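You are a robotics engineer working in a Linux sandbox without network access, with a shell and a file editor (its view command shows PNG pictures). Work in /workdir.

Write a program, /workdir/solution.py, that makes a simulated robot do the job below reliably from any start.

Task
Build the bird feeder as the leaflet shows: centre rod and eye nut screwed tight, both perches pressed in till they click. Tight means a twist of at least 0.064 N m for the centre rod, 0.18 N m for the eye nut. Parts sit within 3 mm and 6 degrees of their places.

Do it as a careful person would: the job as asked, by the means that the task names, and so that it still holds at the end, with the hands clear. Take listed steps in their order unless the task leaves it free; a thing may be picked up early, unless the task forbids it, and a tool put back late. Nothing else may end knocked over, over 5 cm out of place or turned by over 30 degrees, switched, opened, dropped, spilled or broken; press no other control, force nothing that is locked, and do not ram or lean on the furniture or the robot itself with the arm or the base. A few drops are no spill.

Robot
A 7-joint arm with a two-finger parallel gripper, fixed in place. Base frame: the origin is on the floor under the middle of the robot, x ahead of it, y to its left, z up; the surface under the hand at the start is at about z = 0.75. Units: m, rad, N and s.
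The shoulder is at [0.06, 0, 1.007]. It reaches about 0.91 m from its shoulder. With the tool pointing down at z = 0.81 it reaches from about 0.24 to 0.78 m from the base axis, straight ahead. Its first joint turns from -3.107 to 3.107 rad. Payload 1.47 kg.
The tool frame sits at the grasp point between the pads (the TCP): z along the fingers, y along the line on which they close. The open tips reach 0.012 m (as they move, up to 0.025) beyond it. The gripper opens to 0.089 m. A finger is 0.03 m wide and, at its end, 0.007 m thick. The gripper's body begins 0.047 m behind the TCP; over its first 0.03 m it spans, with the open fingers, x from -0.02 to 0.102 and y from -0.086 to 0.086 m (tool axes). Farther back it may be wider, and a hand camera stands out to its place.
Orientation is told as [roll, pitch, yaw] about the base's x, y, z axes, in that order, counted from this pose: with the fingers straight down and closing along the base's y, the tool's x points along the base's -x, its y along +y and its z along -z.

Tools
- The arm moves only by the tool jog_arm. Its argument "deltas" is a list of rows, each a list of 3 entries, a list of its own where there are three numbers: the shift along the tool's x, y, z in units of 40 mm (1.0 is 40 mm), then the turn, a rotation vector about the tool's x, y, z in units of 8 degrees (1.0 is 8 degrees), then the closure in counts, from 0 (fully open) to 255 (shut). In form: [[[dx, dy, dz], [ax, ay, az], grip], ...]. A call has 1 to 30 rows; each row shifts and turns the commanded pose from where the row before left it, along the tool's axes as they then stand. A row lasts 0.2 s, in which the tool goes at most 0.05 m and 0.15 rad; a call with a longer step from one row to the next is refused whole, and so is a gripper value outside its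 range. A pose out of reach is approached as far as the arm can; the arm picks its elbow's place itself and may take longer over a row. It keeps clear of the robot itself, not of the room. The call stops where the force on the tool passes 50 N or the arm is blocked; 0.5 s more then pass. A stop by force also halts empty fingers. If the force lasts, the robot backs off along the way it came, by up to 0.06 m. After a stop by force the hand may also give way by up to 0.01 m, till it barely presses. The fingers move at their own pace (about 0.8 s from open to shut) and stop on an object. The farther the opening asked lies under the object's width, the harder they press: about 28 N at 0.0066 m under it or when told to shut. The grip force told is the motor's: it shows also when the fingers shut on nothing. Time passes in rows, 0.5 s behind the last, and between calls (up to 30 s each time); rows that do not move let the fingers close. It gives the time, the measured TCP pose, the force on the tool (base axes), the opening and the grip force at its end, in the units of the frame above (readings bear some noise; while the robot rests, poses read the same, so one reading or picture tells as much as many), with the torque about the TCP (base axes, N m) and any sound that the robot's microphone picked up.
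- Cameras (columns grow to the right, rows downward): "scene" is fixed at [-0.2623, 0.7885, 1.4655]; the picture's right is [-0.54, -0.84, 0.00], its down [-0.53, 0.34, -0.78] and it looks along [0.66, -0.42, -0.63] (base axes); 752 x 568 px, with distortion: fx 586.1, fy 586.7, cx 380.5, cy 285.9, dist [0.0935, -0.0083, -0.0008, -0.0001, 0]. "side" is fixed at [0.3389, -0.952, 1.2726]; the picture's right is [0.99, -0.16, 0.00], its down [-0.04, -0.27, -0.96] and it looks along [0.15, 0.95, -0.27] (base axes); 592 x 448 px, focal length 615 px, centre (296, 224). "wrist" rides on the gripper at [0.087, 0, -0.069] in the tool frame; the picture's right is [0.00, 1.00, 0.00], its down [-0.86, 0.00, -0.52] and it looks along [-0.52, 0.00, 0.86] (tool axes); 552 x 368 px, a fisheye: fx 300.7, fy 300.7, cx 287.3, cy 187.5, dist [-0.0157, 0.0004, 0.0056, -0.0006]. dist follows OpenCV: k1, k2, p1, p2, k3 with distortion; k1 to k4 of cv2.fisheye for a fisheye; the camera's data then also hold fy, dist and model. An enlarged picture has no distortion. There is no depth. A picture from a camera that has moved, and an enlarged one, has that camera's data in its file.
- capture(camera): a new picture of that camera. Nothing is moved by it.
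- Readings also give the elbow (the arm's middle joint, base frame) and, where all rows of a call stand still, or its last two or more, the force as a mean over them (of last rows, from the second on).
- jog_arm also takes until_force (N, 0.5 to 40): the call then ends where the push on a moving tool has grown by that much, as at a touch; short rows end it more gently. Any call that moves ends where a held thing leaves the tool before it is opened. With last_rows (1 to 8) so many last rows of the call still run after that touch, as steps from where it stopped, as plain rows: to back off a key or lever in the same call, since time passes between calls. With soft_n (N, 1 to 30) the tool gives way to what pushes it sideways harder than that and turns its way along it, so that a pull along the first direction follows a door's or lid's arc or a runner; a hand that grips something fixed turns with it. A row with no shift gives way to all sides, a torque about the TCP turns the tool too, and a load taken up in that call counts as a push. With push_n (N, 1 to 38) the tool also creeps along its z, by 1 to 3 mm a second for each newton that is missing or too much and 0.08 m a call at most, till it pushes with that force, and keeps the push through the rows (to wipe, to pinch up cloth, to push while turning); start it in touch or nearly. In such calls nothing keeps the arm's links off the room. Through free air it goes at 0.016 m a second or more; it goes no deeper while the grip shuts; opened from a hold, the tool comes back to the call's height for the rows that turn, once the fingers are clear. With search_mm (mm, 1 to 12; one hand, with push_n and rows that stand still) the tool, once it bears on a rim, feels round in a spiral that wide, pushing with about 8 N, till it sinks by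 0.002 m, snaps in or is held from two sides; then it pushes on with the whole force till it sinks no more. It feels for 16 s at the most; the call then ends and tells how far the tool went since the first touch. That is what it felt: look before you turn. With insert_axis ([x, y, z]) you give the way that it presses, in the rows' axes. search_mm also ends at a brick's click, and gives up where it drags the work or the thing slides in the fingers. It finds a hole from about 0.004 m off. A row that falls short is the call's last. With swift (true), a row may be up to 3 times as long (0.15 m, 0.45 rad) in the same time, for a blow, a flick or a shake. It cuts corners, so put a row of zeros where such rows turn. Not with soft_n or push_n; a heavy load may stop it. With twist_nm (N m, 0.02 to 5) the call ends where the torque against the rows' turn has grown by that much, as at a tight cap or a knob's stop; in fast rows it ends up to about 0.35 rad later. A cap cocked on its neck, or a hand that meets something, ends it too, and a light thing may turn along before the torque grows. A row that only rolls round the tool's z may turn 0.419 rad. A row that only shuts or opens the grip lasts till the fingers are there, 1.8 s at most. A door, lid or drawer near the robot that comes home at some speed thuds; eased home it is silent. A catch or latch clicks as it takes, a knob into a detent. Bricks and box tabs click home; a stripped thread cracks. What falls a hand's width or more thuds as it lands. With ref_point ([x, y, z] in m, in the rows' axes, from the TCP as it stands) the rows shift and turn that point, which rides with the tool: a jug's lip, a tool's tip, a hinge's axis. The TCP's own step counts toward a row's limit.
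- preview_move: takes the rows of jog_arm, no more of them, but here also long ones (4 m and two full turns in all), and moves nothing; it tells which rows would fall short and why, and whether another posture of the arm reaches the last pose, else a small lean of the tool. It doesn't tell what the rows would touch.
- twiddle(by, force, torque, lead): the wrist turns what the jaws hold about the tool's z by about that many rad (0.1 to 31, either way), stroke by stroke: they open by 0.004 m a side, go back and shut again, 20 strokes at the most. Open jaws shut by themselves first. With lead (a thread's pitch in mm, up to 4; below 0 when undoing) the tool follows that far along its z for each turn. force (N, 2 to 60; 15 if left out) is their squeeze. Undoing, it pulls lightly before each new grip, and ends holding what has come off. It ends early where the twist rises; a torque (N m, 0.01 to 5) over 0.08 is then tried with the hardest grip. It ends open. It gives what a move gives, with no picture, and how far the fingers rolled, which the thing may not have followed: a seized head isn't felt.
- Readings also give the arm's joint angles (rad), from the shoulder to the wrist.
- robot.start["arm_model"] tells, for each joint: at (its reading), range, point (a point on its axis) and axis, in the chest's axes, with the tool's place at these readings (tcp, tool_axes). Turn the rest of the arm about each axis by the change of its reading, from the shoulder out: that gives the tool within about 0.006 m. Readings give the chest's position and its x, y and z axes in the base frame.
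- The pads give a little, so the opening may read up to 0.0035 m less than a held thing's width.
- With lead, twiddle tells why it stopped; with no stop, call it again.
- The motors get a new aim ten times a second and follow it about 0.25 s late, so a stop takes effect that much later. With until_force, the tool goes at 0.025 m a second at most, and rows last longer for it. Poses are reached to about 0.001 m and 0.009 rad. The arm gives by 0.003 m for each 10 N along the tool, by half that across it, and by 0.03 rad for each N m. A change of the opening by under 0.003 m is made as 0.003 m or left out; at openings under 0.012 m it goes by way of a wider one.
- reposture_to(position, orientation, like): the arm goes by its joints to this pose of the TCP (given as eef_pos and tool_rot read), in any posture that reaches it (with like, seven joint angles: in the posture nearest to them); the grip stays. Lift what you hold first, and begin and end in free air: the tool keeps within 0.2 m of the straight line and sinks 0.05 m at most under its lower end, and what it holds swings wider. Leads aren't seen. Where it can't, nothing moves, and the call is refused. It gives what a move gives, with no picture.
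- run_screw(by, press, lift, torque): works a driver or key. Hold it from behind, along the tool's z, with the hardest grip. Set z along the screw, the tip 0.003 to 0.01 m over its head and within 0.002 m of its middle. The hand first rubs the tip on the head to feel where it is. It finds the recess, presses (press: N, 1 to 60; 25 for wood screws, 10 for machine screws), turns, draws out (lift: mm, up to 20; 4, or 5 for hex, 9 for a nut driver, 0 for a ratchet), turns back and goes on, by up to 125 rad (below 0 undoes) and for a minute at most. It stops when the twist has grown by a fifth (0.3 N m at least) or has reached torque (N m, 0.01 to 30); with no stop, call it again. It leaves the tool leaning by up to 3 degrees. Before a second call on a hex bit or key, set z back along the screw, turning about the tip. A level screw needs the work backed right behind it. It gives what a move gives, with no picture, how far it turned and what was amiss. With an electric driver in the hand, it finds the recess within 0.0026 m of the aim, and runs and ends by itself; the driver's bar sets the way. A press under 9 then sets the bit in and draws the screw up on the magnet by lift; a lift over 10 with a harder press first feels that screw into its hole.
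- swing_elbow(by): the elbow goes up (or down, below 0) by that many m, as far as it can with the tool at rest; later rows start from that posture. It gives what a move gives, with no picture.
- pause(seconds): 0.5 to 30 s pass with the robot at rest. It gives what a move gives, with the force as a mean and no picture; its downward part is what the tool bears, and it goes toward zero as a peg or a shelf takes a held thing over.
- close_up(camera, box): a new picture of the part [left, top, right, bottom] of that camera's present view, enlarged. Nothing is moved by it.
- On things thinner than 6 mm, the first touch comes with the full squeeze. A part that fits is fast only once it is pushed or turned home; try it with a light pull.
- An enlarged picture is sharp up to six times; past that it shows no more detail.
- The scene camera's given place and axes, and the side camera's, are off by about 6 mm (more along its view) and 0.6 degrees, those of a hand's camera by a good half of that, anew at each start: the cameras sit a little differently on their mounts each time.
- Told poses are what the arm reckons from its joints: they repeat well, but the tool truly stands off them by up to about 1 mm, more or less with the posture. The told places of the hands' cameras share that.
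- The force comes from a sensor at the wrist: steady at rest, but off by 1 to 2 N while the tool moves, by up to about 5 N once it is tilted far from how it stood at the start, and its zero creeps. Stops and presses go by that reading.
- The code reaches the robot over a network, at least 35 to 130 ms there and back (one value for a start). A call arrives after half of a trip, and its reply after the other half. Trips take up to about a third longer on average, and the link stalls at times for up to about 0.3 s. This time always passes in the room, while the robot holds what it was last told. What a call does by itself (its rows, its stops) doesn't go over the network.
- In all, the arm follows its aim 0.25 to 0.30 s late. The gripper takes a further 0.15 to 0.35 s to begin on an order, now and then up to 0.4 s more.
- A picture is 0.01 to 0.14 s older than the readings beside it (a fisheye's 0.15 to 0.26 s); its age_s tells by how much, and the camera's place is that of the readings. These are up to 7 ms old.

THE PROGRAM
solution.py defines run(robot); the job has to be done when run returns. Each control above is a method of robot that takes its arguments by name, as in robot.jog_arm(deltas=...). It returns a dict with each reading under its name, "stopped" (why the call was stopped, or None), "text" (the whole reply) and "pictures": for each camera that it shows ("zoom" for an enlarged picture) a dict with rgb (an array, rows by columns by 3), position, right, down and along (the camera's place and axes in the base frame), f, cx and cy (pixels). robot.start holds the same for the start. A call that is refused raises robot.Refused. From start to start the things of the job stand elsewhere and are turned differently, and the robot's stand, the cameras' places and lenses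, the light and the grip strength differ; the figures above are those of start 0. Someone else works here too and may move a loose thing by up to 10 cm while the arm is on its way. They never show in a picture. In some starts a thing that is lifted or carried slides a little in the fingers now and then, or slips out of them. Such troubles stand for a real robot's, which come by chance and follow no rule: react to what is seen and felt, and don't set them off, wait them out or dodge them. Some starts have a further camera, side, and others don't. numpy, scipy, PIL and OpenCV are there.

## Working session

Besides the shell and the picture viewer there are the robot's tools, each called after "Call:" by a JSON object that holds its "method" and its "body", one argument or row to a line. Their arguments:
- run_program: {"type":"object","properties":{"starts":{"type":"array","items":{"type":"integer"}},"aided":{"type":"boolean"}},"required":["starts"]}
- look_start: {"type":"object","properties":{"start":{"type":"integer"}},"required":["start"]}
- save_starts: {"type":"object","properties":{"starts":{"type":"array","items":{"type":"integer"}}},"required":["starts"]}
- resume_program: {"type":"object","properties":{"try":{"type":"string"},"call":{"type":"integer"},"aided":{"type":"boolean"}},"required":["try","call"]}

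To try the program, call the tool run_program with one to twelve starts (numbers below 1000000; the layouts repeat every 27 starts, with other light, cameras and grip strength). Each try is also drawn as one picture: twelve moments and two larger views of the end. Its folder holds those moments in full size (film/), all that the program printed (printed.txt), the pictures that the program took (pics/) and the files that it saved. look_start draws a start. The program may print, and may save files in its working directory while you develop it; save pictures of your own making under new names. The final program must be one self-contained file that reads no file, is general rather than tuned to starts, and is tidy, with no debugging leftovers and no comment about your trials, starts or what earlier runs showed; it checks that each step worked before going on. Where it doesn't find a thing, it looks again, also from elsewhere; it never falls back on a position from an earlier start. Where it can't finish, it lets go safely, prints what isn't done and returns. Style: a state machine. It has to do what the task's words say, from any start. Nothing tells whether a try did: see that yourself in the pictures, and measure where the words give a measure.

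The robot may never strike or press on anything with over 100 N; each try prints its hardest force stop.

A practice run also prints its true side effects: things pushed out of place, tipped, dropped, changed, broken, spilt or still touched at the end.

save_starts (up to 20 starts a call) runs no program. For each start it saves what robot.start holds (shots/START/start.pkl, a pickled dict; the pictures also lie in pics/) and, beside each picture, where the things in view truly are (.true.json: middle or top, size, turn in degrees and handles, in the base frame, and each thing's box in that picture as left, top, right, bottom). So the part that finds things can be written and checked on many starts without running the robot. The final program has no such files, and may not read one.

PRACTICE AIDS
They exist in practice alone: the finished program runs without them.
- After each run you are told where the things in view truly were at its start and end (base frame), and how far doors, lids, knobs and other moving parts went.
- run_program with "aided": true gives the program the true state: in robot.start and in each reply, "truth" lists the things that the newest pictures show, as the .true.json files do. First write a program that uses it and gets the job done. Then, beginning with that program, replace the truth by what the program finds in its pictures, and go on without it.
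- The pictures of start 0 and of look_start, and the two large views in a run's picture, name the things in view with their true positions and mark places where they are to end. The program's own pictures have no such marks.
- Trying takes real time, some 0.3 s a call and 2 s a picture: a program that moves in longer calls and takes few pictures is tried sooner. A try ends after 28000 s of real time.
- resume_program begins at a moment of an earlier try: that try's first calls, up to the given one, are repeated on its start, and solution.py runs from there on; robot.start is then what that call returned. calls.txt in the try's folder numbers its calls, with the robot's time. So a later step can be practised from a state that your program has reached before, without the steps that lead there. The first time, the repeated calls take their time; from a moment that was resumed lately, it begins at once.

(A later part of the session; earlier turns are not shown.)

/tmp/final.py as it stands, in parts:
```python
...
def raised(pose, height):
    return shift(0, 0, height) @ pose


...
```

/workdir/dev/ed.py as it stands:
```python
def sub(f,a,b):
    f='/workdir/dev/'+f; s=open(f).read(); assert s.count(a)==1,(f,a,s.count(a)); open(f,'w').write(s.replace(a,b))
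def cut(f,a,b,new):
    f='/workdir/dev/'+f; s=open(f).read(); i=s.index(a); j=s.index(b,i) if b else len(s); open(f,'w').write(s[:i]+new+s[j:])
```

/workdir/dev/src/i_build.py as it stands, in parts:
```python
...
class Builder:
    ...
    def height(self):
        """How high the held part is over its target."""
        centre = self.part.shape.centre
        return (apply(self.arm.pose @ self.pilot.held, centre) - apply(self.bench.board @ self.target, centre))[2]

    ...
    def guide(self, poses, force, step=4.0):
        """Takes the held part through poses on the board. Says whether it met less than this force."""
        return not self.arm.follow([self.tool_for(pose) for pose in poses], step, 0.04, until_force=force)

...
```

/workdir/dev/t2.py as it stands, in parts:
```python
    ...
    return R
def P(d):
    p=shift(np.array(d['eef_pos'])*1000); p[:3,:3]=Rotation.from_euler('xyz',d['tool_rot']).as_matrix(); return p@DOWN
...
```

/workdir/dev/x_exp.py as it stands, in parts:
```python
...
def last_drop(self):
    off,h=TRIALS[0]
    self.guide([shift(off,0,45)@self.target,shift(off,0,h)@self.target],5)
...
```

```bash
cd /workdir/runs; grep -E "lengthwise|down |check [0-9]|SETBACK|thud" 043*/trace.txt | cut -c1-130 | head -50; cd ../dev; sed -i 's/^def P(d)/def P(d)/' t2.py; python3 t2.py 043_start5406 417 | tail -5
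```

```text
    lengthwise 0.92 [ 0.83 -0.23  0.06  0.25  0.05  0.29]
    down 20.84 [ 2.1  -0.07 20.84 -0.02 -0.21  0.07] [0.  0.7 0.1] 2.70 
    check 3 0.95 253.00 [ 0.   -0.36 -0.5   0.15 -1.85 -0.36] 
    lengthwise 0.91 [-1.39 -0.12  1.86  0.02 -0.03  0.22]
    down 20.03 [-1.91  0.3  20.04  0.06 -0.2  -0.29] [0.  0.1 0.1] 2.70 
    check 3 0.91 258.00 [ 1.14  0.06 -6.58  0.22  8.43 -0.51] 
    check 4 0.93 377.00 [ 0.99  0.06 -6.57  0.25  8.45 -0.51] 
    check 5 0.89 541.00 [ 3.41  0.19 -7.14  0.14  8.56 -0.42] 
    check 6 0.92 609.00 [ 0.97  0.08 -6.57  0.19  8.45 -0.5 ] 
    SETBACK it does not sit in its place
    lengthwise 0.86 [ 0.19 -0.08  0.4   0.13  0.01  0.35]
    down 19.97 [-1.67  0.49 19.98  0.16 -0.24 -0.13] [-0.2 -0.1  0.1] 2.70 
    check 3 0.97 245.00 [-0.    0.11 -4.44 -0.09 -6.23  0.52] 
    check 4 0.94 351.00 [-0.    0.13 -4.47 -0.06 -6.23  0.53] 
    check 5 0.95 510.00 [-0.    0.14 -4.5  -0.16 -6.09  0.62] 
    check 6 0.94 584.00 [ 0.    0.05 -4.35 -0.15 -6.18  0.57] 
    SETBACK it does not sit in its place
    lengthwise 0.85 [ 0.13 -0.5   0.57  0.1   0.01  0.  ]
    down 19.56 [-1.37 -0.01 19.56 -0.13 -0.35 -0.2 ] [ 1.6 -1.6  0.6] 2.70 
    check 3 0.96 246.00 [ 0.   -0.29 -4.42  0.16 -6.13  0.61] 
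    check 4 0.90 351.00 [-0.   -0.23 -4.59  0.12 -5.94  0.68] 
    check 5 0.93 513.00 [-0.   -0.27 -4.56  0.06 -5.87  0.73] 
    check 6 0.92 585.00 [-0.   -0.32 -4.43  0.08 -6.06  0.66] 
    SETBACK it does not sit in its place
    lengthwise 0.88 [-0.22 -0.35  1.06  0.31  0.08  0.06]
    down 19.33 [-2.55  0.27 19.33 -0.08 -0.07  0.08] [0.  0.1 0.1] 2.70 
    check 3 0.94 248.00 [ 0.    0.1  -0.37  0.27 -0.6  -0.03] 
    lengthwise 0.92 [-0.54 -0.02  0.71  0.07 -0.14  0.3 ]
    down 20.40 [ 1.35  0.41 20.4   0.19  0.55  0.23] [-1.5  1.7  1.2] 2.70 
    check 3 0.88 260.00 [ 1.12  0.13 -6.82  0.83  8.44  0.03] 
    check 4 0.90 376.00 [ 1.18  0.11 -6.64  0.88  8.33  0.02] 
    check 5 0.85 537.00 [ 3.28  0.49 -7.54  0.69  8.49  0.14] 
    check 6 0.81 605.00 [ 0.63  0.31 -6.48  0.65  7.52 -0.04] 
    SETBACK it does not sit in its place
    lengthwise 0.83 [-0.38  0.    0.43  0.13 -0.02  0.25]
    down 19.56 [ 3.43 -0.53 19.55 -0.08  0.16 -0.03] [ 0.1 -0.1 -0.2] 2.70 
    check 3 0.97 244.00 [ 0.   -0.59 -4.09 -0.73 -6.02  0.71] 
    check 4 0.94 351.00 [-0.   -0.56 -4.17 -0.72 -6.03  0.71] 
    check 5 0.95 513.00 [-0.   -0.65 -4.05 -0.79 -5.86  0.82] 
    check 6 0.95 597.00 [-0.   -0.69 -3.98 -0.78 -5.91  0.79] 
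    SETBACK it does not sit in its place
    lengthwise 0.88 [ 0.35 -0.42  0.96  0.19 -0.01  0.06]
    down 20.53 [ 2.85 -0.08 20.53 -0.1   0.02  0.07] [-0.1  0.   0. ] 2.70 
    check 3 0.87 243.00 [-0.    0.77 -3.58  2.97 -5.96  0.89] 
    check 4 0.93 356.00 [-0.   -0.62 -4.01 -0.05 -5.9   0.77] 
    check 5 0.94 514.00 [-0.   -0.5  -4.17 -0.15 -5.85  0.82] 
    check 6 0.94 587.00 [-0.   -0.56 -4.06 -0.14 -5.95  0.76] 
    SETBACK it does not sit in its place
    lengthwise 0.89 [-0.43 -0.53  1.04  0.25 -0.01  0.07]
    down 20.57 [ 2.95 -0.36 20.57 -0.28 -0.08 -0.13] [0.2 0.  0. ] 2.70 
425 1 [-52.7 -32.9  94.2  54.3 -34.3  93.9] [-0.5 -0.1  0. ] [-0.   -0.1  -0.01] 0.0027 
426 2 [-54.4 -34.1  88.8  52.6 -33.8  89.2] [-0.4  0.3  0. ] [ 0.01 -0.08 -0.03] 0.0027 
427 10 [-52.2 -34.1  52.6  54.8 -34.   53. ] [-0.5  0.5  0.1] [-0.01 -0.12 -0.03] 0.0027 
428 1 [-52.3 -34.2  52.4  54.7 -34.3  52.8] [-0.3  0.   0.5] [-0.01 -0.09 -0.  ] 0.006 
429 5 [-52.3 -33.7  82.6  54.7 -33.8  83. ] [-0.4 -0.1  0.4] [ 0.01 -0.09 -0.01] 0.006 
```

```bash
cd /workdir/dev && diff /tmp/i_build_before.py src/i_build.py; wc -l src/*.py
```

```text
468c468,471
<         target = self.target
---
>         target, lying = self.target, self.arm.pose @ self.pilot.held
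>         seen = fit(PANE.shape, lying, self.views[:1], (2, 0.6, 2, 0.3, 0.7, 0.3), (), inverse(self.pilot.held) @ PADS)
>         trace("lengthwise", seen.share, deg6(difference(lying, seen.pose)))
>         self.pilot.held = self.pilot.held @ shift(difference(lying, seen.pose)[:3] * X * (seen.share > 0.7))
486c489
<         self.guide([raised(target, -1)], 5)
---
>         self.last_drop()
488c491
<         if self.height() > 9:
---
>         if self.height() > 25:
   298 src/a_geometry.py
   347 src/b_shapes.py
   224 src/c_vision.py
   223 src/d_arm.py
   317 src/e_find.py
   167 src/f_world.py
   142 src/g_eyes.py
   294 src/h_plan.py
   741 src/i_build.py
  2753 total
```

```bash
cd /workdir/dev && sed -n 1,380p src/i_build.py
```

```text
# ----------------------------------------------------------------------------------------------
# The job, as a state machine: each state does one step, checks it and returns the next state
# ----------------------------------------------------------------------------------------------
class Builder:
    PATIENCE = 30
    TROUBLES = (Setback, ValueError, IndexError)

    def __init__(self, robot):
        self.arm, self.bench = Arm(robot), Bench()
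        self.pilot, self.planner = Pilot(self.arm, self.bench), Planner(self.arm, self.bench)
        self.eyes = Eyes(robot, self.arm, self.bench, self.pilot)
        self.views = [View(picture) for picture in robot.start["pictures"].values()]
        self.part = self.plan = self.target = self.wall = self.trouble = None
        self.tries = self.misses = self.measures = self.pushes = self.strokes = 0
        self.slack = 0.0

    def work(self, state):
        while state:
            on_state(self, state)
            try:
                state = state()
            except self.TROUBLES as trouble:
                trace("SETBACK", trouble if isinstance(trouble, Setback) else traceback.format_exc()[-900:])
                self.tell(trouble)
                self.trouble = trouble
                self.tries += 1
                state = self.recover if self.tries < self.PATIENCE else self.give_up

    def tell(self, news):
        print(f"{(self.part.name if self.part else 'feeder floor').capitalize()}: {news}.")

    # ---- getting to know the bench ----

    def find_board(self):
        """Finds the feeder floor in the pictures at hand, else in new ones from all over the table."""
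        bench = self.bench
        bench.board = None
        board = find_floor(self.views, bench.level)
        for bearing in rad([0, 45, -45, 90, -90]):
            spot = (450 * np.cos(bearing), 450 * np.sin(bearing), bench.level)
            if board is None and self.eyes.go_to_see(spot, 450, bearing + np.pi, 0):
                board = find_floor([self.eyes.wide()], bench.level)
        if board is None:
            self.views = self.eyes.from_the_room()
            raise Setback("the feeder floor is not to be seen")
        bench.board = board if board[:3, 1] @ board[:3, 3] > 0 else board @ HALF_TURN
        return self.calibrate

    def calibrate(self):
        """Looks at the floor from all round, to learn how the hand camera sits."""
        board, self.views = self.bench.board, []
        ahead, way_round = heading(board[:3, 3]), 1 if self.arm.joints[6] < 0 else -1
        for azimuth, slant in rad([(40, 31), (110, 10), (180, 25), (250, 42), (320, 15)]):
            if self.eyes.go_to_see(apply(board, FLOOR_TOP * Z), 330, ahead - way_round * azimuth, slant):
                self.views.append(self.eyes.close(apply(board, FLOOR.corners), 20))
        self.eyes.calibrate(self.views, height_known=False)
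        return self.touch_floor

    def touch_floor(self):
        """Feels the height of the floor with the tips of the shut fingers."""
        arm, bench = self.arm, self.bench
        tools = [bench.board @ shift(x, -50, FLOOR_TOP + tip_depth(0)) @ yaw @ DOWN
                 for x in (92, -92) for yaw in turns_about(Z, 4)]
        tools = [tool for tool in tools if self.pilot.can_stand(raised(tool, 20), 6)]
        if not tools:
            raise Setback("the floor is out of reach")
        tool = min(tools, key=lambda tool: apart(arm.aim, tool)[1])
        self.pilot.open_to(0)
        self.pilot.travel(raised(tool, 20))
        arm.trim()
        touched = arm.follow([raised(tool, -18)], step=1.3, until_force=2)
        bench.board = raised(bench.board, (arm.pose - tool)[2, 3])
        arm.rise(30)
        miss = self.eyes.calibrate(self.views, height_known=True)
        trace("calibrated", miss, bench.board[:3, 3], deg6(difference(UPRIGHT, self.eyes.correction)))
        if not touched or miss > 0.28:
            raise Setback("the floor is not where it was seen")
        self.pilot.open_to(WIDE_OPEN)
        return self.survey

    def overview(self):
        """Pictures of the whole board from above."""
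        board, views = self.bench.board, []
        for x in (-330, -110, 110, 330):
            if self.eyes.go_to_see(apply(board, (x, 0, 0)), 380, heading(-board[:3, 1]), 0):
                views.append(self.eyes.close(apply(board, rectangle(x, 10, 0, 480, 480)), 0))
        return views

    def find(self, part, views, near=None):
        """Notes where the pictures, or closer looks at what they hint at, show a part. Says whether they do."""
        tried = []
        for find in Hunt(part, views, self.bench).finds(near):
            centre = apply(find.pose, part.shape.centre)
            trace("find", part.name, centre, find.merit, find.fullness, find.share)
            if len(tried) < 3 and all(np.linalg.norm(centre - other) > 25 for other in tried):
                tried.append(centre)
                pose = find.pose if find.fullness > 0.4 and find.share > 0.6 else self.look_closely(part, find.pose)
                if pose is not None:
                    self.bench.note(part, pose)
                    return True
        return False

    def look_closely(self, part, pose):
        """The pose in which close looks show a part that lies about here, or None."""
        centre = apply(pose, part.shape.centre)
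        self.views = self.eyes.look_round(centre, part.shape, 2 if part.rack is None else 3)
        if not self.views:
            return None
        finds = Hunt(part, self.views, self.bench).finds(centre, [pose])
        trace("close", [(round(float(f.merit)), round(float(f.fullness), 2), round(float(f.share), 2)) for f in finds[:3]])
        best = finds[0]
        sure = best.seated or best.fullness > 0.2 and best.share > 0.45 or best.fullness > 0.8 and best.share > 0.3
        return best.pose if sure else None

    def survey(self):
        """Sees which way round the board lies, and where the leaflet and the loose parts are."""
        bench, views = self.bench, self.overview()
        racks = [fit(FITTINGS, bench.board @ way, views, (2, 2, 0.5, 0.1, 0.1, 0.5)) for way in (UPRIGHT, HALF_TURN)]
        trace("racks", [round(float(r.share), 2) for r in racks])
        if abs(racks[1].share - racks[0].share) < 0.05:
            raise Setback("the racks are not to be made out")
        if racks[1].share > racks[0].share:
            bench.board = bench.board @ HALF_TURN
        self.eyes.calibrate_room()
        bench.leaflet = find_leaflet(views + self.eyes.from_the_room()[:1], bench.board, bench.things())
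        trace("leaflet", None if bench.leaflet is None else bench.leaflet[:3, 3])
        for part in sorted(bench.parts, key=lambda part: -np.ptp(part.shape.bounds, axis=0).prod()):
            if part.pose is None:
                self.find(part, views)
        return self.choose

    # ---- fetching a part ----

    def choose(self):
        """Goes on to the next step of the leaflet."""
        part = next((part for part in self.bench.parts if not part.fitted), None)
        if part is None:
            return self.inspect
        self.part, self.plan, self.tries, self.misses, self.strokes = part, None, 0, 0, 0
        return self.search if part.pose is None else self.locate

    def search(self):
        """Looks for the part round where it was last, then over the whole bench."""
        part, bench, eyes = self.part, self.bench, self.eyes
        self.pilot.open_to(WIDE_OPEN)
        if part.pose is not None:
            point = apply(bench.board, apply(part.pose, part.shape.centre) * (1, 1, 0))
            views = [eyes.close(ball(point, 170), 0) for azimuth, slant in rad([(180, 0), (125, 35), (235, 35)])
                     if eyes.go_to_see(point, 370, heading(point) + azimuth + 0.3 * CHANCE.normal(), slant)]
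            if self.find(part, views, point):
                return self.locate
        if self.find(part, self.overview()) or self.find(part, eyes.from_the_room()):
            return self.locate
        self.tries += 4
        raise Lost("it is not to be seen")

    def fit_in_seat(self, part, pose, spread, others):
        """How the newest pictures show a part near a pose in its seat, where a pane may have sunk at one end."""
        poses = [pose] + [pose @ about(53.5 * end * X, -rad(6) * end * Y) for end in SIDES if part.kind is PANE]
        fits = [fit(part.shape, pose, self.views, spread, others, shift(part.shape.centre)) for pose in poses]
        return max(fits, key=lambda seen: seen.share + 0.1 * (seen is fits[0]))

    def look_in_seat(self, part):
        """A part's pose, if a close look shows it about where it is thought to be in a seat; else None."""
        pose, others = self.bench.pose(part), self.bench.things(part, BOARD)
        centre = apply(pose, part.shape.centre)
        self.views = self.eyes.look_round(centre, part.shape)
        seen = fit(part.shape, pose, self.views, (2.5, 2.5, 0.3, 0.05, 0.05, 1), others, inverse(pose) @ shift(centre))
        loose = self.fit_in_seat(part, pose, (3, 3, 4, part.sway, 3, 3), others)
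        trace("seen at", seen.share, loose.share, deg6(difference(seen.pose, loose.pose)))
        if part.near(part.pose, part.place) or loose.share > seen.share + 0.12:
            seen = loose
        return seen.pose if seen.share > 0.45 else None

    def locate(self):
        """Takes a close look at where the part is thought to be. A grip after which it has toppled counts as failed."""
        part, bench = self.part, self.bench
        pose = bench.pose(part)
        seated = part.seated(part.pose)
        seen = self.look_in_seat(part) if seated else self.look_closely(part, pose)
        if seen is None:
            raise Lost("it is not where it was")
        show(self.views, part.shape, seen, bench.things(part))
        trace("moved", deg6(difference(pose, seen)), true_at(self, seen))
        bench.note(part, seen)
        distance, angle = part.kind.error(seen, pose)
        if self.plan and np.sin(angle) > 0.35:
            part.fumbled.append(self.plan.grip.pose)
        if distance > 12 + part.shape.radius / 4:
            raise Setback("it has moved")
        if part.kind is CUP or part.kind is GABLE and not seated:
            bench.note(part, self.right_way_round(seen))
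        if part.sits() and part.fast:
            part.fitted = True
            return self.choose
        return self.press if part.kind is PERCH and part.engaged() else self.take

    def right_way_round(self, pose):
        """The pose of a cup or a gable wall with its hollows on the right side, after more looks if need be."""
        kind, others = self.part.kind, self.bench.things(self.part)
        right = read_mark(kind.mark, pose, self.views, others)
        for side in SIDES:
            if right is None:
                azimuth = heading(side * pose[:3, :3] @ kind.mark.facing)
                views = self.eyes.look_at(apply(pose, kind.shape.centre), kind.shape, azimuth, rad(52), 30)
                right = read_mark(kind.mark, pose, self.views + views, others)
        return pose if right is None else right

    def adopt(self, plan):
        self.plan, self.target = plan, inverse(self.bench.board) @ plan.put.pose

    def take(self):
        """Has a last look from just above the part, and grips it."""
        part, bench, arm = self.part, self.bench, self.arm
        self.tries += 1
        if self.tries >= self.PATIENCE:
            raise Setback("it does not come to its place")
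        plan = self.planner.plan(part)
        if plan is None:
            return self.shove
        trace("plan", plan.cost, plan.final, plan.grip.spare, plan.grip.width, np.array(plan.grip.point), plan.grip.pose[:3, 2], np.degrees(apart(plan.grip.skew, UPRIGHT)[1]), plan.take.pose[2, :3], plan.put.pose[2, :3])
        self.adopt(plan)
        self.measures = self.pushes = 0
        pose, grip, others = plan.take.pose, plan.grip.skew @ plan.grip.pose, bench.things(part)
        part.fumbled.append(plan.grip.pose)
        self.pilot.open_to(plan.take.opening)
        self.pilot.travel(backed(pose @ grip, Planner.HOVER))
        arm.trim()
        view = self.eyes.close(apply(pose, part.shape.corners), 14)
        level = inverse(pose) @ shift(apply(pose, part.shape.centre))
        seen = fit(part.shape, pose, [view], (2, 2, 0.3, 0.2, 0.2, 2), others, level)
        show([view], part.shape, seen.pose, others)
        trace("hover", seen.share, deg6(difference(pose @ level, seen.pose @ level)))
        if seen.share < 0.35:
            part.fumbled.pop()
            raise Setback("it has moved")
        tool = fit(part.shape, pose, [view, *self.views], (1, 1, 0.3, 0.1, 0.1, 1), others, level, False).pose @ grip
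        scraping = plan.grip.spare and bench.room(hand_shape(round(plan.grip.width)), tool, others, 2) < 1.6
        stopped = arm.follow([backed(tool, Planner.HOVER - 8), backed(tool, -1.2 * scraping)], step=5, until_force=5)
        if stopped and apart(arm.pose, tool)[0] > 2.5:
            raise Setback("the fingers met something")
        arm.set_gap(0)
        trace("gap", arm.gap, arm.force, deg6(difference(tool, arm.pose)), stopped)
        if not self.grips_it():
            raise (Lost if arm.gap < 1 else Setback)("the fingers did not get it")
        part.fast = False
        self.pilot.held = inverse(plan.grip.pose @ motion(difference(tool, arm.pose) * (1, 0, 1, 0, 1, 0)))
        if part.twist and part.engaged():
            return self.screw
        self.pilot.load, arm.snapped = part, False
        return self.lift

    def shove(self):
        """Pushes a part that offers no grip to a freer place, with the shut fingers."""
        part, arm = self.part, self.arm
        if part.seated(part.pose):
            raise Setback("the fingers can't get at it")
        tool, way = self.planner.shove(part)
        part.visited.append(apply(self.bench.pose(part), part.shape.centre))
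        trace("NOTE shove", way @ self.bench.board[:3, :3], tool[:3, 2], apply(inverse(self.bench.board) @ tool, tip_depth(0) * Z))
        self.pilot.open_to(0)
        self.pilot.travel(raised(tool, 30))
        arm.trim()
        if arm.follow([raised(tool, 6), raised(tool, -1.5)], step=2, until_force=2):
            if (arm.pose - tool)[2, 3] > 2.5:
                raise Setback("the fingers met something")
            arm.move(raised(arm.aim, 0.6))
        arm.follow([shift(way) @ arm.aim], step=4, until_force=6)
        trace("shoved", arm.force, arm.reply["stopped"])
        back = shift(-6 * unit(way)) @ arm.aim
        self.bench.note(part, shift((back - tool)[:3, 3] * (1, 1, 0)) @ self.bench.pose(part))
        arm.move(back)
        arm.rise(30)
        self.pilot.open_to(WIDE_OPEN)
        return self.locate

    def lift(self):
        """Lifts the part a little, and sets it down again for a new grip if it has slid or swung far."""
        part, arm = self.part, self.arm
        start = arm.aim
        arm.rise(25, backed)
        if not self.holding():
            raise Lost("it slipped out of the fingers")
        slide = self.slide_seen()
        if np.linalg.norm(slide * (1, 1, 1, 0, 30, 0)) > 10 and len(part.fumbled) < 6:
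            trace("NOTE put back")
            arm.follow([start], step=2.5, until_force=3)
            self.let_go(self.plan.take.opening)
            return self.locate
        part.fumbled.pop()
        return self.carry

    def grips_it(self):
        width = self.plan.grip.width
        return max(width - 3.5, 0.8) < self.arm.gap < width + 3

    def holding(self):
        return self.pilot.load is not None and self.grips_it()

    def tool_for(self, pose):
        """The tool's pose with the held part at this pose on the board."""
        return self.bench.board @ pose @ inverse(self.pilot.held)

    def tool_at(self, height):
        """The tool's pose with the held part so high over its target."""
        return self.tool_for(raised(self.target, height))

    def height(self):
        """How high the held part is over its target."""
        centre = self.part.shape.centre
        return (apply(self.arm.pose @ self.pilot.held, centre) - apply(self.bench.board @ self.target, centre))[2]

    def carry(self):
        """Brings the part over its place, or over the spot where it is to be set down for another grip."""
        goal = self.tool_at(self.part.rim + 15 if self.plan.final else 22)
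        self.pilot.travel(self.arm.over(goal, 20))
        if not self.holding():
            raise Lost("it slipped out of the fingers")
        if self.arm.follow([goal], step=5, until_force=5):
            raise Setback("it meets something on its way down")
        return self.line_up

    def poke(self, pose):
        """Lowers the held part over a pose till it touches. Returns how high it has stayed."""
        self.arm.rise(18 - self.height())
        free = self.guide([raised(pose, 18), raised(pose, -8)], 2.5, step=1.5)
        self.state("poke")
        if free and self.height() > 6:
            raise Setback("the arm does not get it down")
        return self.height()

    def feel_for_slot(self):
        """Pokes with one corner, to both sides in turn, and rights the part where it goes in plainly deeper."""
        tilt, heights = about(self.part.shape.centre, 4 / self.part.shape.bounds[1][2] * Y), {}
        for aside in sorted(np.linspace(-4.8, 4.8, 17), key=abs):
            heights[aside] = self.poke(self.target @ shift(aside * Y) @ tilt)
            best = min(heights, key=heights.get)
            if heights[best] < max(5, max(heights.values()) - 4.5):
                pose = self.target @ shift(best * Y)
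                if best == aside or self.poke(pose @ tilt) < heights[best] + 2:
                    self.guide([raised(pose, self.height()), raised(pose, -8)], 2.5, step=1.5)
                    self.state("righted")
                    return
                del heights[best]
        raise Setback("it does not find the slot")

    def set_down(self):
        """Sets the part down for another grip."""
        if apart(self.plan.settled, self.plan.put.pose)[1] > 0.01:
            self.feel_for_slot()
        else:
            self.poke(self.target)
        self.bench.note(self.part, self.plan.settled)
        self.part.visited.append(apply(self.plan.settled, self.part.shape.centre))
        self.let_go(self.plan.put.opening)
        return self.locate

    def see_floor(self, views, others):
        """Notes where the floor has got to between its fences."""
        for spread in ((1.5, 1.5, 0.2, 0.05, 0.05, 0.5), (8, 8, 5, 2, 2, 2)):
            floor = fit(FLOOR, self.bench.board, views, spread, others)
            trace("floor", floor.share, floor.length, deg6(difference(self.bench.board, floor.pose)))
            if floor.share > 0.72 and floor.length > 50:
                return self.bench.follow_floor(floor.pose)

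    def slide_seen(self):
        """How all cameras see the part to have slid along the pads and turned on them, as a motion at the pads."""
        part, held, tool = self.part, self.pilot.held, self.arm.pose
        corners = apply(tool @ held, part.shape.corners)
        corners = np.concatenate([corners, corners - 15 * Z])
        self.views = [view.reduced(2.5 * np.linalg.norm(corners.mean(0) - view.eye))
                      for view in [self.eyes.close(corners, 16), *self.eyes.from_the_room(corners)]]
        down, others = unit(tool[2, :3] * (-1, 0, -1)), self.bench.things(part, BOARD)
        pads = inverse(held) @ PADS
        still = fit(part.shape, tool @ held, self.views, (1, 0.6, 1, 0.3, 0.7, 0.3), others, pads)
        moves = [shift(sunk * down) for sunk in (0, 11, 22)]
        if self.plan.grip.spare:
            point = apply(held, self.plan.grip.point)
            axis = Y * np.sign(np.cross(apply(held, part.shape.centre) - point, down)[1])
            moves += [about(point, axis * swing) for swing in rad([15, 30, 45, 65, 85])]
```

```bash
cd /workdir/dev && sed -n 380,741p src/i_build.py
```

```text
            moves += [about(point, axis * swing) for swing in rad([15, 30, 45, 65, 85])]
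        slid = [fit(part.shape, tool @ move @ held, self.views, (7, 0.6, 7, 0.3, 8, 0.3), others, pads)
                for move in moves]
        gains = [(support(seen) - support(still)) / (still.length + 1) for seen in slid]
        far = max(gains) > 0.03
        seen = slid[np.argmax(gains)] if far else still
        slide = difference(tool @ PADS, seen.pose @ pads) * (far, 0, far, 0, 1, 0)
        trace("in hand", still.share, seen.share, still.length, np.array(gains), deg6(slide), true_at(self, tool @ held))
        if far: show(self.views, part.shape, seen.pose, others)
        return slide * (seen.share > 0.45)

    def allow_for(self, slide):
        """Takes over so much of a slide as is more than the cameras' doubt."""
        slide = slide * np.repeat([np.linalg.norm(slide[:3]) > 2.5, abs(slide[4]) > rad(1.2)], 3)
        self.pilot.held = PADS @ motion(slide) @ inverse(PADS) @ self.pilot.held

    def line_up(self):
        """Looks at the floor, and whether the part has slid in the fingers."""
        part, bench, arm = self.part, self.bench, self.arm
        arm.trim()
        if np.linalg.norm(self.target[:2, 3]) < 100:
            self.see_floor([self.eyes.close(apply(bench.board, FLOOR.corners), 5)],
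                           [*bench.things(part, FLOOR, BOARD), (part.shape, arm.pose @ self.pilot.held)])
        slide = self.slide_seen()
        if self.measures < 2 and np.linalg.norm(slide * (1, 1, 1, 0, 100, 0)) > 2.5:
            return self.measure
        if not self.plan.final:
            return self.set_down
        if part.kind in (GABLE, TROUGH, CUP):
            return self.tilt_in
        return self.slide_in if part.kind is PANE else self.lower

    def measure(self):
        """Sees how the part lies in the fingers now; before it is put in, it is held up to the fixed cameras."""
        self.measures += 1
        if self.plan.final:
            self.eyes.show_to_room()
        self.allow_for(self.slide_seen())
        slid = np.dot(apart(self.pilot.held, inverse(self.plan.grip.pose)), (1, 60)) > 8
        if slid or self.misses and not self.plan.final:
            self.adopt(self.planner.mended(self.part, self.plan, self.pilot.held))
            trace("NOTE mended", self.plan.final, self.target[:3, 3])
        return self.carry

    # ---- putting it in ----

    def state(self, tag):
        trace(tag, self.height(), deg6(difference(self.bench.board @ shift(self.target[:3, 3]), self.arm.pose @ self.pilot.held @ inverse(self.target) @ shift(self.target[:3, 3]))),
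              self.arm.force, self.arm.gap, (self.arm.reply["stopped"] or "")[:20])

    def guide(self, poses, force, step=4.0):
        """Takes the held part through poses on the board. Says whether it met less than this force."""
        return not self.arm.follow([self.tool_for(pose) for pose in poses], step, 0.04, until_force=force)

    def tilt_in(self):
        """Sets one corner into its slot, slides it against the walls, and rights the part on the way down."""
        part, target = self.part, self.target
        across = (1, 0) if self.misses % 2 == 0 else (0.8, 0.6)
        half, tilt, inside = {GABLE: ((6, 30), (8, 3.5), (2.6, 3.5)),
                              TROUGH: ((62, 3), (2, 12), (3.5, 2.2)),
                              CUP: np.outer((17, 8, 3.2), across)}[part.kind]
        inside = np.multiply(inside, (1, 1.35, 0.7)[self.misses % 3])
        hand = apply(inverse(self.bench.board), self.tool_for(target)[:3, 3])
        sides = np.where(np.abs(target[:2, 3]) > 1, np.sign(target[:2, 3]), np.copysign(1, hand[:2])) * np.sign(half)
        corner = target[:3, 3] + np.append(sides * half, part.rim)
        lean = np.cross(Z, np.append(sides * rad(tilt), 0))

        def pose(inward, depth, share):
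            return shift(-np.append(sides * inward, depth)) @ about(corner, share * lean) @ raised(target, part.rim)

        self.guide([pose(inside, -6, 1)], 6, step=8)
        for stage, force in (((inside, 2, 1), 6), ((-1.3, 2.8, 1), 10), ((-1, 3.8, 0), 10)):
            self.guide([pose(*stage)], force)
            self.state("stage")
        self.guide([raised(target, 2), raised(target, -0.5)], 6)
        self.state("down")
        if part.rim - 4 < self.height() < part.rim + 2 and part.kind is not TROUGH:
            self.arm.feel_for_hole(3)
            self.state("felt")
        if 1.5 < self.height() < part.rim - 2.5:
            self.arm.follow([raised(self.arm.aim, -self.height() - 2)], step=4, until_force=12)
            self.state("down")
        if self.height() > part.rim - 4:
            raise Setback("it does not go in")
        return self.release

    def slide_in(self):
        """Hooks one end of a pane into its groove, then the other, each from the low side of the gable's slope."""
        target, lying = self.target, self.arm.pose @ self.pilot.held
        seen = fit(PANE.shape, lying, self.views[:1], (2, 0.6, 2, 0.3, 0.7, 0.3), (), inverse(self.pilot.held) @ PADS)
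        trace("lengthwise", seen.share, deg6(difference(lying, seen.pose)))
        self.pilot.held = self.pilot.held @ shift(difference(lying, seen.pose)[:3] * X * (seen.share > 0.7))
        side = np.sign(target[1, 3])
        end = np.copysign(1, apply(inverse(self.bench.board), self.tool_for(target)[:3, 3])[0])
        higher = (0, 1, -1)[self.misses % 3]

        def pose(along, first, second):
            first, second = (np.array([x * 53.5, side * out, GROOVE_LIP - target[2, 3] + up + higher])
                             for x, (out, up) in ((end, first), (-end, second)))
            tilt = turn(np.cross(end * X, unit(first - second)))
            foot = target[:3, 3]
            return shift(foot + first + end * along * X) @ tilt @ shift(-foot - end * 53.5 * X) @ target

        for stage in ((-1.5, (3, 5), (3, 13)), (-1.5, (3, 0.6), (3, 8.6)), (-1.5, (-1.4, 0.6), (-1, 8.6)),
                      (-1.5, (-0.8, -3), (-0.8, 5)), (1.4, (0, -3), (3, 5)), (1.4, (0, -3.5), (3, 0.6)),
                      (1.4, (0, -3.5), (-1.5, 0.6)), (1.2, (0, -5), (-1.1, -4)), (0, (0, -9), (0, -9))):
            if not self.guide([pose(*stage)], 4):
                self.state(str(stage))
                raise Setback("it does not go in")
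        self.last_drop()
        self.state("down")
        if self.height() > 25:
            raise Setback("it does not go in")
        return self.release

    def lower(self):
        """Lowers a part straight, and feels for the way where it meets a rim."""
        part, arm = self.part, self.arm
        for twist in rad([0, 0.5, -1, 1.5, -2]):
            arm.follow([raised(arm.aim, -self.height() - 1.5)], step=4, until_force=5)
            self.state("down")
            if self.height() < 3:
                return self.centre_grip if part.twist else self.release
            if self.height() > part.rim + 3:
                break
            arm.follow([about(apply(arm.aim @ self.pilot.held, (0, 0, 0)), twist * Z) @ arm.aim])
            arm.feel_for_hole(3)
            self.state("felt")
        raise Setback("it does not go in")

    def centre_grip(self):
        """Takes a new grip on a part that stands on its thread, if it has slid off the axis of the hand."""
        arm = self.arm
        tool = arm.aim @ self.pilot.held @ self.plan.grip.pose
        self.bench.note(self.part, arm.pose @ self.pilot.held)
        self.pilot.load = None
        if np.dot(apart(arm.aim, tool), (1, 40)) > 2:
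            arm.set_gap(self.plan.take.opening)
            arm.move(tool, step=3)
            arm.set_gap(0)
            self.pilot.held = inverse(self.plan.grip.pose)
        return self.screw

    def twist_on(self, angle, **options):
        """Turns the held part on its thread. Says whether the twist stopped it."""
        arm = self.arm
        stopped = arm.follow([arm.aim @ shift(0, 0, share * angle / (2 * np.pi)) @ turn(Z * share * angle)
                              for share in (0.5, 1)], swing=0.2, **options)
        self.bench.note(self.part, arm.pose @ self.pilot.held)
        return stopped

    def grip_anew(self):
        """Lets go, takes the wrist half a turn back, and grips again at the height that the thread has reached."""
        arm = self.arm
        arm.set_gap(20 if self.part.kind is ROD else 44)
        self.slack = arm.twist
        back = raised(arm.aim, max(-self.height() - self.part.release - 1, 0))
        arm.move(*[back @ turn(-Z * np.pi * share) for share in (0.5, 1)], swing=0.4)
        arm.set_gap(0)
        if not self.grips_it():
            raise Setback("the fingers did not get it")

    def screw(self):
        """Turns the part by half turns, with a new grip after each, till it resists."""
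        while self.strokes < 36:
            self.strokes += 1
            if self.arm.joints[6] > 1.0:
                self.grip_anew()
            stopped = self.twist_on(min(1.5 - self.arm.joints[6], np.pi), twist_nm=0.04 + 0.35 * self.part.twist)
            if stopped or self.strokes < 3: self.state(f"stroke {self.strokes} {self.arm.joints[6]} {self.arm.reply['moment']}")
            if stopped:
                return self.tighten
        self.strokes = 0
        raise Setback("it does not come tight")

    def tighten(self):
        """Turns on in small steps till the twist is well over what is asked."""
        part, arm = self.part, self.arm
        log = []
        for step in range(30):
            if arm.joints[6] > 2.4:
                self.grip_anew()
            self.twist_on(0.1)
            first = self.slack - arm.twist
            arm.rest(1)
            lasting = self.slack - arm.twist
            log.append((round(first * 100), round(lasting * 100)))
            if lasting > 1.25 * part.twist + 0.01 or first > 2 * part.twist + 0.01:
                trace("twist", self.slack, log)
                self.tell(f"tight at {max(first, lasting):.2f} N m")
                part.place = shift(part.place[:3, 3]) @ turn(Z * heading(part.pose[:3, 0]))
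                return self.release
            if step > 1 and first < 0.035 + 0.1 * part.twist:
                break
        trace("NOTE not tight yet", self.slack, log)
        return self.screw

    def let_go(self, opening):
        self.arm.set_gap(opening)
        self.pilot.load = None
        self.arm.rise(30, backed)

    def release(self):
        part = self.part
        part.pose, part.fast = raised(part.place, part.release * (part.kind is PERCH)), part.kind is not PERCH
        self.let_go(self.plan.put.opening)
        return self.press if part.kind is PERCH else self.check

    def press(self):
        """Presses a perch into its clips with the tips of the shut fingers, harder each time, till it clicks."""
        part, arm = self.part, self.arm
        tool = self.planner.touch(part, ON_PERCH)
        self.pilot.open_to(0)
        self.pilot.travel(raised(tool, 18))
        arm.trim()
        for force in (12, 20, 28, 35, 40):
            way = [raised(tool, 8), raised(tool, -3 - 0.6 * force)]
            if not arm.follow(way[force > 12:], step=1.5, until_force=force):
                raise Setback("it is not in its clips")
            height = (arm.pose - tool)[2, 3]
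            trace("press", force, height, deg6(difference(tool, arm.pose)), arm.force, arm.snapped)
            if height < 1.6 and (arm.snapped or force == 40):
                self.tell("it has clicked" if arm.snapped else "it is pressed home")
                arm.snapped, part.fast, part.pose = False, True, part.place
                arm.rise(30)
                self.pilot.open_to(WIDE_OPEN)
                return self.check
        raise Setback("it does not click")

    def check(self):
        """Looks, from more sides if need be, whether the part sits in its place."""
        part, bench, self.views = self.part, self.bench, []
        centre = apply(bench.board @ part.place, part.shape.centre)
        inward = heading(bench.board[:3, :3] @ -part.place[:3, 3]) if part.place[:2, 3].any() else heading(centre)
        for veer, slant in rad([(-40, 45), (40, 45), (0, 10), (100, 35)]):
            views = self.eyes.look_at(centre, part.shape, inward + veer, slant, 30)
            if views and not self.views:
                self.see_floor([self.eyes.close(apply(bench.board, FLOOR.corners), 5)], bench.things(FLOOR, BOARD))
                views += self.eyes.from_the_room(apply(bench.board @ part.place, part.shape.corners))
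            self.views += views
            others = [*bench.things(part, FLOOR), (FLOOR, raised(bench.board, -1))]
            seen = self.fit_in_seat(part, bench.board @ part.place, (1, 1, 5, part.sway, 3, 1), others)
            bench.note(part, seen.pose)
            trace("check", len(self.views), seen.share, seen.length, deg6(difference(part.place @ shift(part.shape.centre), part.pose @ shift(part.shape.centre))), true_at(self, bench.board @ part.place))
            if seen.share > 0.55 and seen.length > 30 and part.sits():
                show(self.views, part.shape, seen.pose, others)
                if part.kind is CUP:
                    bench.note(part, self.right_way_round(seen.pose))
                part.fitted = part.sits()
                break
        if not part.fitted:
            raise Setback("it does not sit in its place")
        part.pose = part.place
        return self.check_walls if part.kind is PANE else self.choose

    def lean(self, wall):
        """How far the newest pictures show the eaves of a gable wall to stand out."""
        pose = self.bench.pose(wall)
        seen = fit(wall.shape, pose, self.views, (0.5, 0.5, 0.5, 0.5, 4, 0.5), self.bench.things(wall))
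        return -apply(inverse(pose) @ seen.pose, 85 * Z)[0] * (seen.share > 0.45)

    def check_walls(self):
        """A wall that leans out a little is pushed back; where it leans further, a pane has to be put in anew."""
        part, bench = self.part, self.bench
        leans = {wall: self.lean(wall) for wall in bench.parts if wall.kind is GABLE}
        trace("walls", [round(float(lean), 1) for lean in leans.values()])
        self.wall = max(leans, key=leans.get)
        if leans[self.wall] < 1.8 or leans[self.wall] < 3 and self.pushes:
            return self.choose
        part.fitted = False
        if leans[self.wall] < 3.9 and self.pushes < 2:
            return self.right_wall
        for other in bench.parts:
            if other.kind is PANE and other.fitted and not other.doubted:
                seen = self.look_in_seat(other)
                if seen is None or PANE.error(seen, bench.pose(other))[1] > rad(2.5):
                    part.fitted, other.fitted, other.fast, other.doubted = True, False, False, True
                    return self.choose
        part.fast = False
        raise Setback("the walls lean apart")

    def right_wall(self):
        """Pushes a wall that a pane has tipped outwards upright again, with the side of the shut fingers."""
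        arm, tool = self.arm, self.planner.touch(self.wall, BEHIND_WALL)
        inward = self.bench.pose(self.wall)[:3, 0]
        start = shift(-14 * inward) @ tool
        self.pushes += 1
        self.pilot.open_to(0)
        self.pilot.travel(raised(start, 35))
        arm.trim()
        if arm.follow([start], step=4, until_force=3):
            raise Setback("the fingers met something")
        arm.follow([shift(0.6 * self.pushes * inward) @ tool], step=1.5, until_force=2 + 2 * self.pushes)
        trace("NOTE righted", deg6(difference(tool, arm.pose)), arm.force, arm.reply["stopped"])
        arm.move(start, step=5)
        arm.rise(35)
        return self.check

    # ---- trouble, and the end ----

    def recover(self):
        """Gets the hand clear after a setback, and picks the step to go on with."""
        arm, pilot, part = self.arm, self.pilot, self.part
        if self.holding():
            self.misses += 1
            arm.rise(np.clip(part.rim + 15 - self.height(), 5, 160))
            if self.misses % 3 == 0 and not part.near(part.pose, part.rack):
                self.turn_back()
                return self.carry
            return self.measure
        if pilot.load is not None:
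            self.bench.note(part, self.bench.laid_flat(part.kind, arm.pose @ pilot.held))
            self.trouble = Lost(self.trouble)
        self.let_go(max(arm.gap, self.plan.take.opening if self.plan else WIDE_OPEN))
        if part is None:
            return self.find_board
        return self.search if part.pose is None or isinstance(self.trouble, Lost) else self.locate

    def turn_back(self):
        """Changes the plan, so that the part goes back to where it was taken from, and counts the grip as failed."""
        self.part.fumbled.append(self.plan.grip.pose)
        self.adopt(self.plan._replace(put=self.plan.take, settled=self.plan.take.pose, final=False))

    def give_up(self):
        """Puts back what is in the fingers, and lets go."""
        trace("GIVE UP")
        if self.holding():
            with contextlib.suppress(*self.TROUBLES):
                self.arm.rise(40)
                self.turn_back()
                self.carry()
            with contextlib.suppress(*self.TROUBLES):
                self.arm.follow([raised(self.arm.aim, -self.height() - 8)], step=3, until_force=3)
        with contextlib.suppress(*self.TROUBLES):
            self.let_go(max(self.arm.gap, self.plan.take.opening if self.plan else WIDE_OPEN))
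        self.tell("given up")
        return self.report

    def inspect(self):
        """Has a last look at the feeder from above, and goes back to a part that has left its place."""
        bench, views = self.bench, []
        for azimuth in rad([60, 120]):
            if self.eyes.go_to_see(apply(bench.board, 50 * Z), 380, heading(bench.board[:3, 0]) + azimuth, rad(25)):
                views.append(self.eyes.close(apply(bench.board, ball(50 * Z, 150)), 0))
        self.see_floor(views, bench.things(FLOOR, BOARD))
        for part in bench.parts:
            seen = fit(part.shape, bench.pose(part), views, (1, 1, 1, 1, 1, 1), bench.things(part, FLOOR))
            trace("inspect", part.name, seen.share, seen.length)
            if seen.length > 40 and seen.share < 0.3 and not part.doubted:
                part.fitted, part.doubted = False, True
        return self.report if all(part.fitted for part in bench.parts) else self.choose

    def report(self):
        missing = [part.name for part in self.bench.parts if not part.fitted]
        print(f"Not done: {', '.join(missing)}." if missing else "The bird feeder is built.")


def run(robot):
    builder = Builder(robot)
    builder.work(builder.find_board)
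```

```bash
cd /workdir/dev && cat > e1.py <<'EOF'
from ed import *
sub('src/i_build.py', '''        self.last_drop()
''', '''        self.guide([raised(target, -1)], 5)
''')
sub('src/i_build.py', '''        if self.height() > 25:
''', '''        if self.height() > 9:
''')
sub('src/i_build.py', '''        """Hooks one end of a pane into its groove, then the other, each from the low side of the gable's slope."""
''', '''        """Centres a pane lengthwise, and hooks its ends into their grooves from the low side of the gables' slope."""
''')
EOF
python3 e1.py; diff /tmp/i_build_before.py src/i_build.py; ./strip.py /tmp/final.py; wc /tmp/final.py; awk 'length>120' /tmp/final.py; ls /workdir /workdir/tries 2>/dev/null | tail -40
```

```text
467,468c467,471
<         """Hooks one end of a pane into its groove, then the other, each from the low side of the gable's slope."""
<         target = self.target
---
>         """Centres a pane lengthwise, and hooks its ends into their grooves from the low side of the gables' slope."""
>         target, lying = self.target, self.arm.pose @ self.pilot.held
>         seen = fit(PANE.shape, lying, self.views[:1], (2, 0.6, 2, 0.3, 0.7, 0.3), (), inverse(self.pilot.held) @ PADS)
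>         trace("lengthwise", seen.share, deg6(difference(lying, seen.pose)))
>         self.pilot.held = self.pilot.held @ shift(difference(lying, seen.pose)[:3] * X * (seen.share > 0.7))
leftover 491         likeness = max(np.trace(place[:3, :3].T @ pose[:3, :3] @ twin[:3, :3]) for twin in self.twins)
undefined set()
2699 lines
  2699  16407 137462 /tmp/final.py
/workdir:
__pycache__
dev
pics
runs
shots
solution.py
start0
```

```bash
cd /workdir/runs && ls | tail -30; ls 042_start5411 | head -20; head -20 042_start5411/calls.txt; grep -n -i "stop\|force" 042_start5411/calls.txt | grep -v until_force | head -20
```

```text
034_start2713
034_start2714
034_start2717
034_start2718
034_start2719
034_start2720
034_start2722
035_start2719
036_start2719
037_start2718
038_start2720
039_start2720
040_start2720
041_start2724
041_start5400
041_start5401
041_start5402
041_start5403
041_start5404
041_start5419
041_start5420
042_start5405
042_start5406
042_start5407
042_start5408
042_start5409
042_start5410
042_start5411
042_start5412
043_start5406
calls.txt
ck_0000_calibrate.bin
ck_0000_find_board.bin
ck_0019_touch_floor.bin
ck_0026_survey.bin
ck_0049_choose.bin
ck_0049_locate.bin
ck_0058_take.bin
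ck_0065_lift.bin
ck_0070_carry.bin
ck_0073_line_up.bin
ck_0078_lower.bin
ck_0079_centre_grip.bin
ck_0079_screw.bin
ck_0127_tighten.bin
ck_0133_release.bin
ck_0135_check.bin
ck_0144_choose.bin
ck_0144_locate.bin
ck_0153_take.bin
1 3.9 s jog_arm
2 5.4 s reposture_to
3 6.3 s jog_arm
4 7.4 s jog_arm
5 7.5 s close_up
6 11.2 s jog_arm
7 12.1 s jog_arm
8 12.2 s close_up
9 15.7 s jog_arm
10 16.6 s jog_arm
11 16.7 s close_up
12 20.9 s jog_arm
13 22.4 s reposture_to
14 23.3 s jog_arm
15 24.3 s jog_arm
16 24.5 s close_up
17 28.2 s jog_arm
18 29.1 s jog_arm
19 29.2 s close_up
20 31.6 s jog_arm
```

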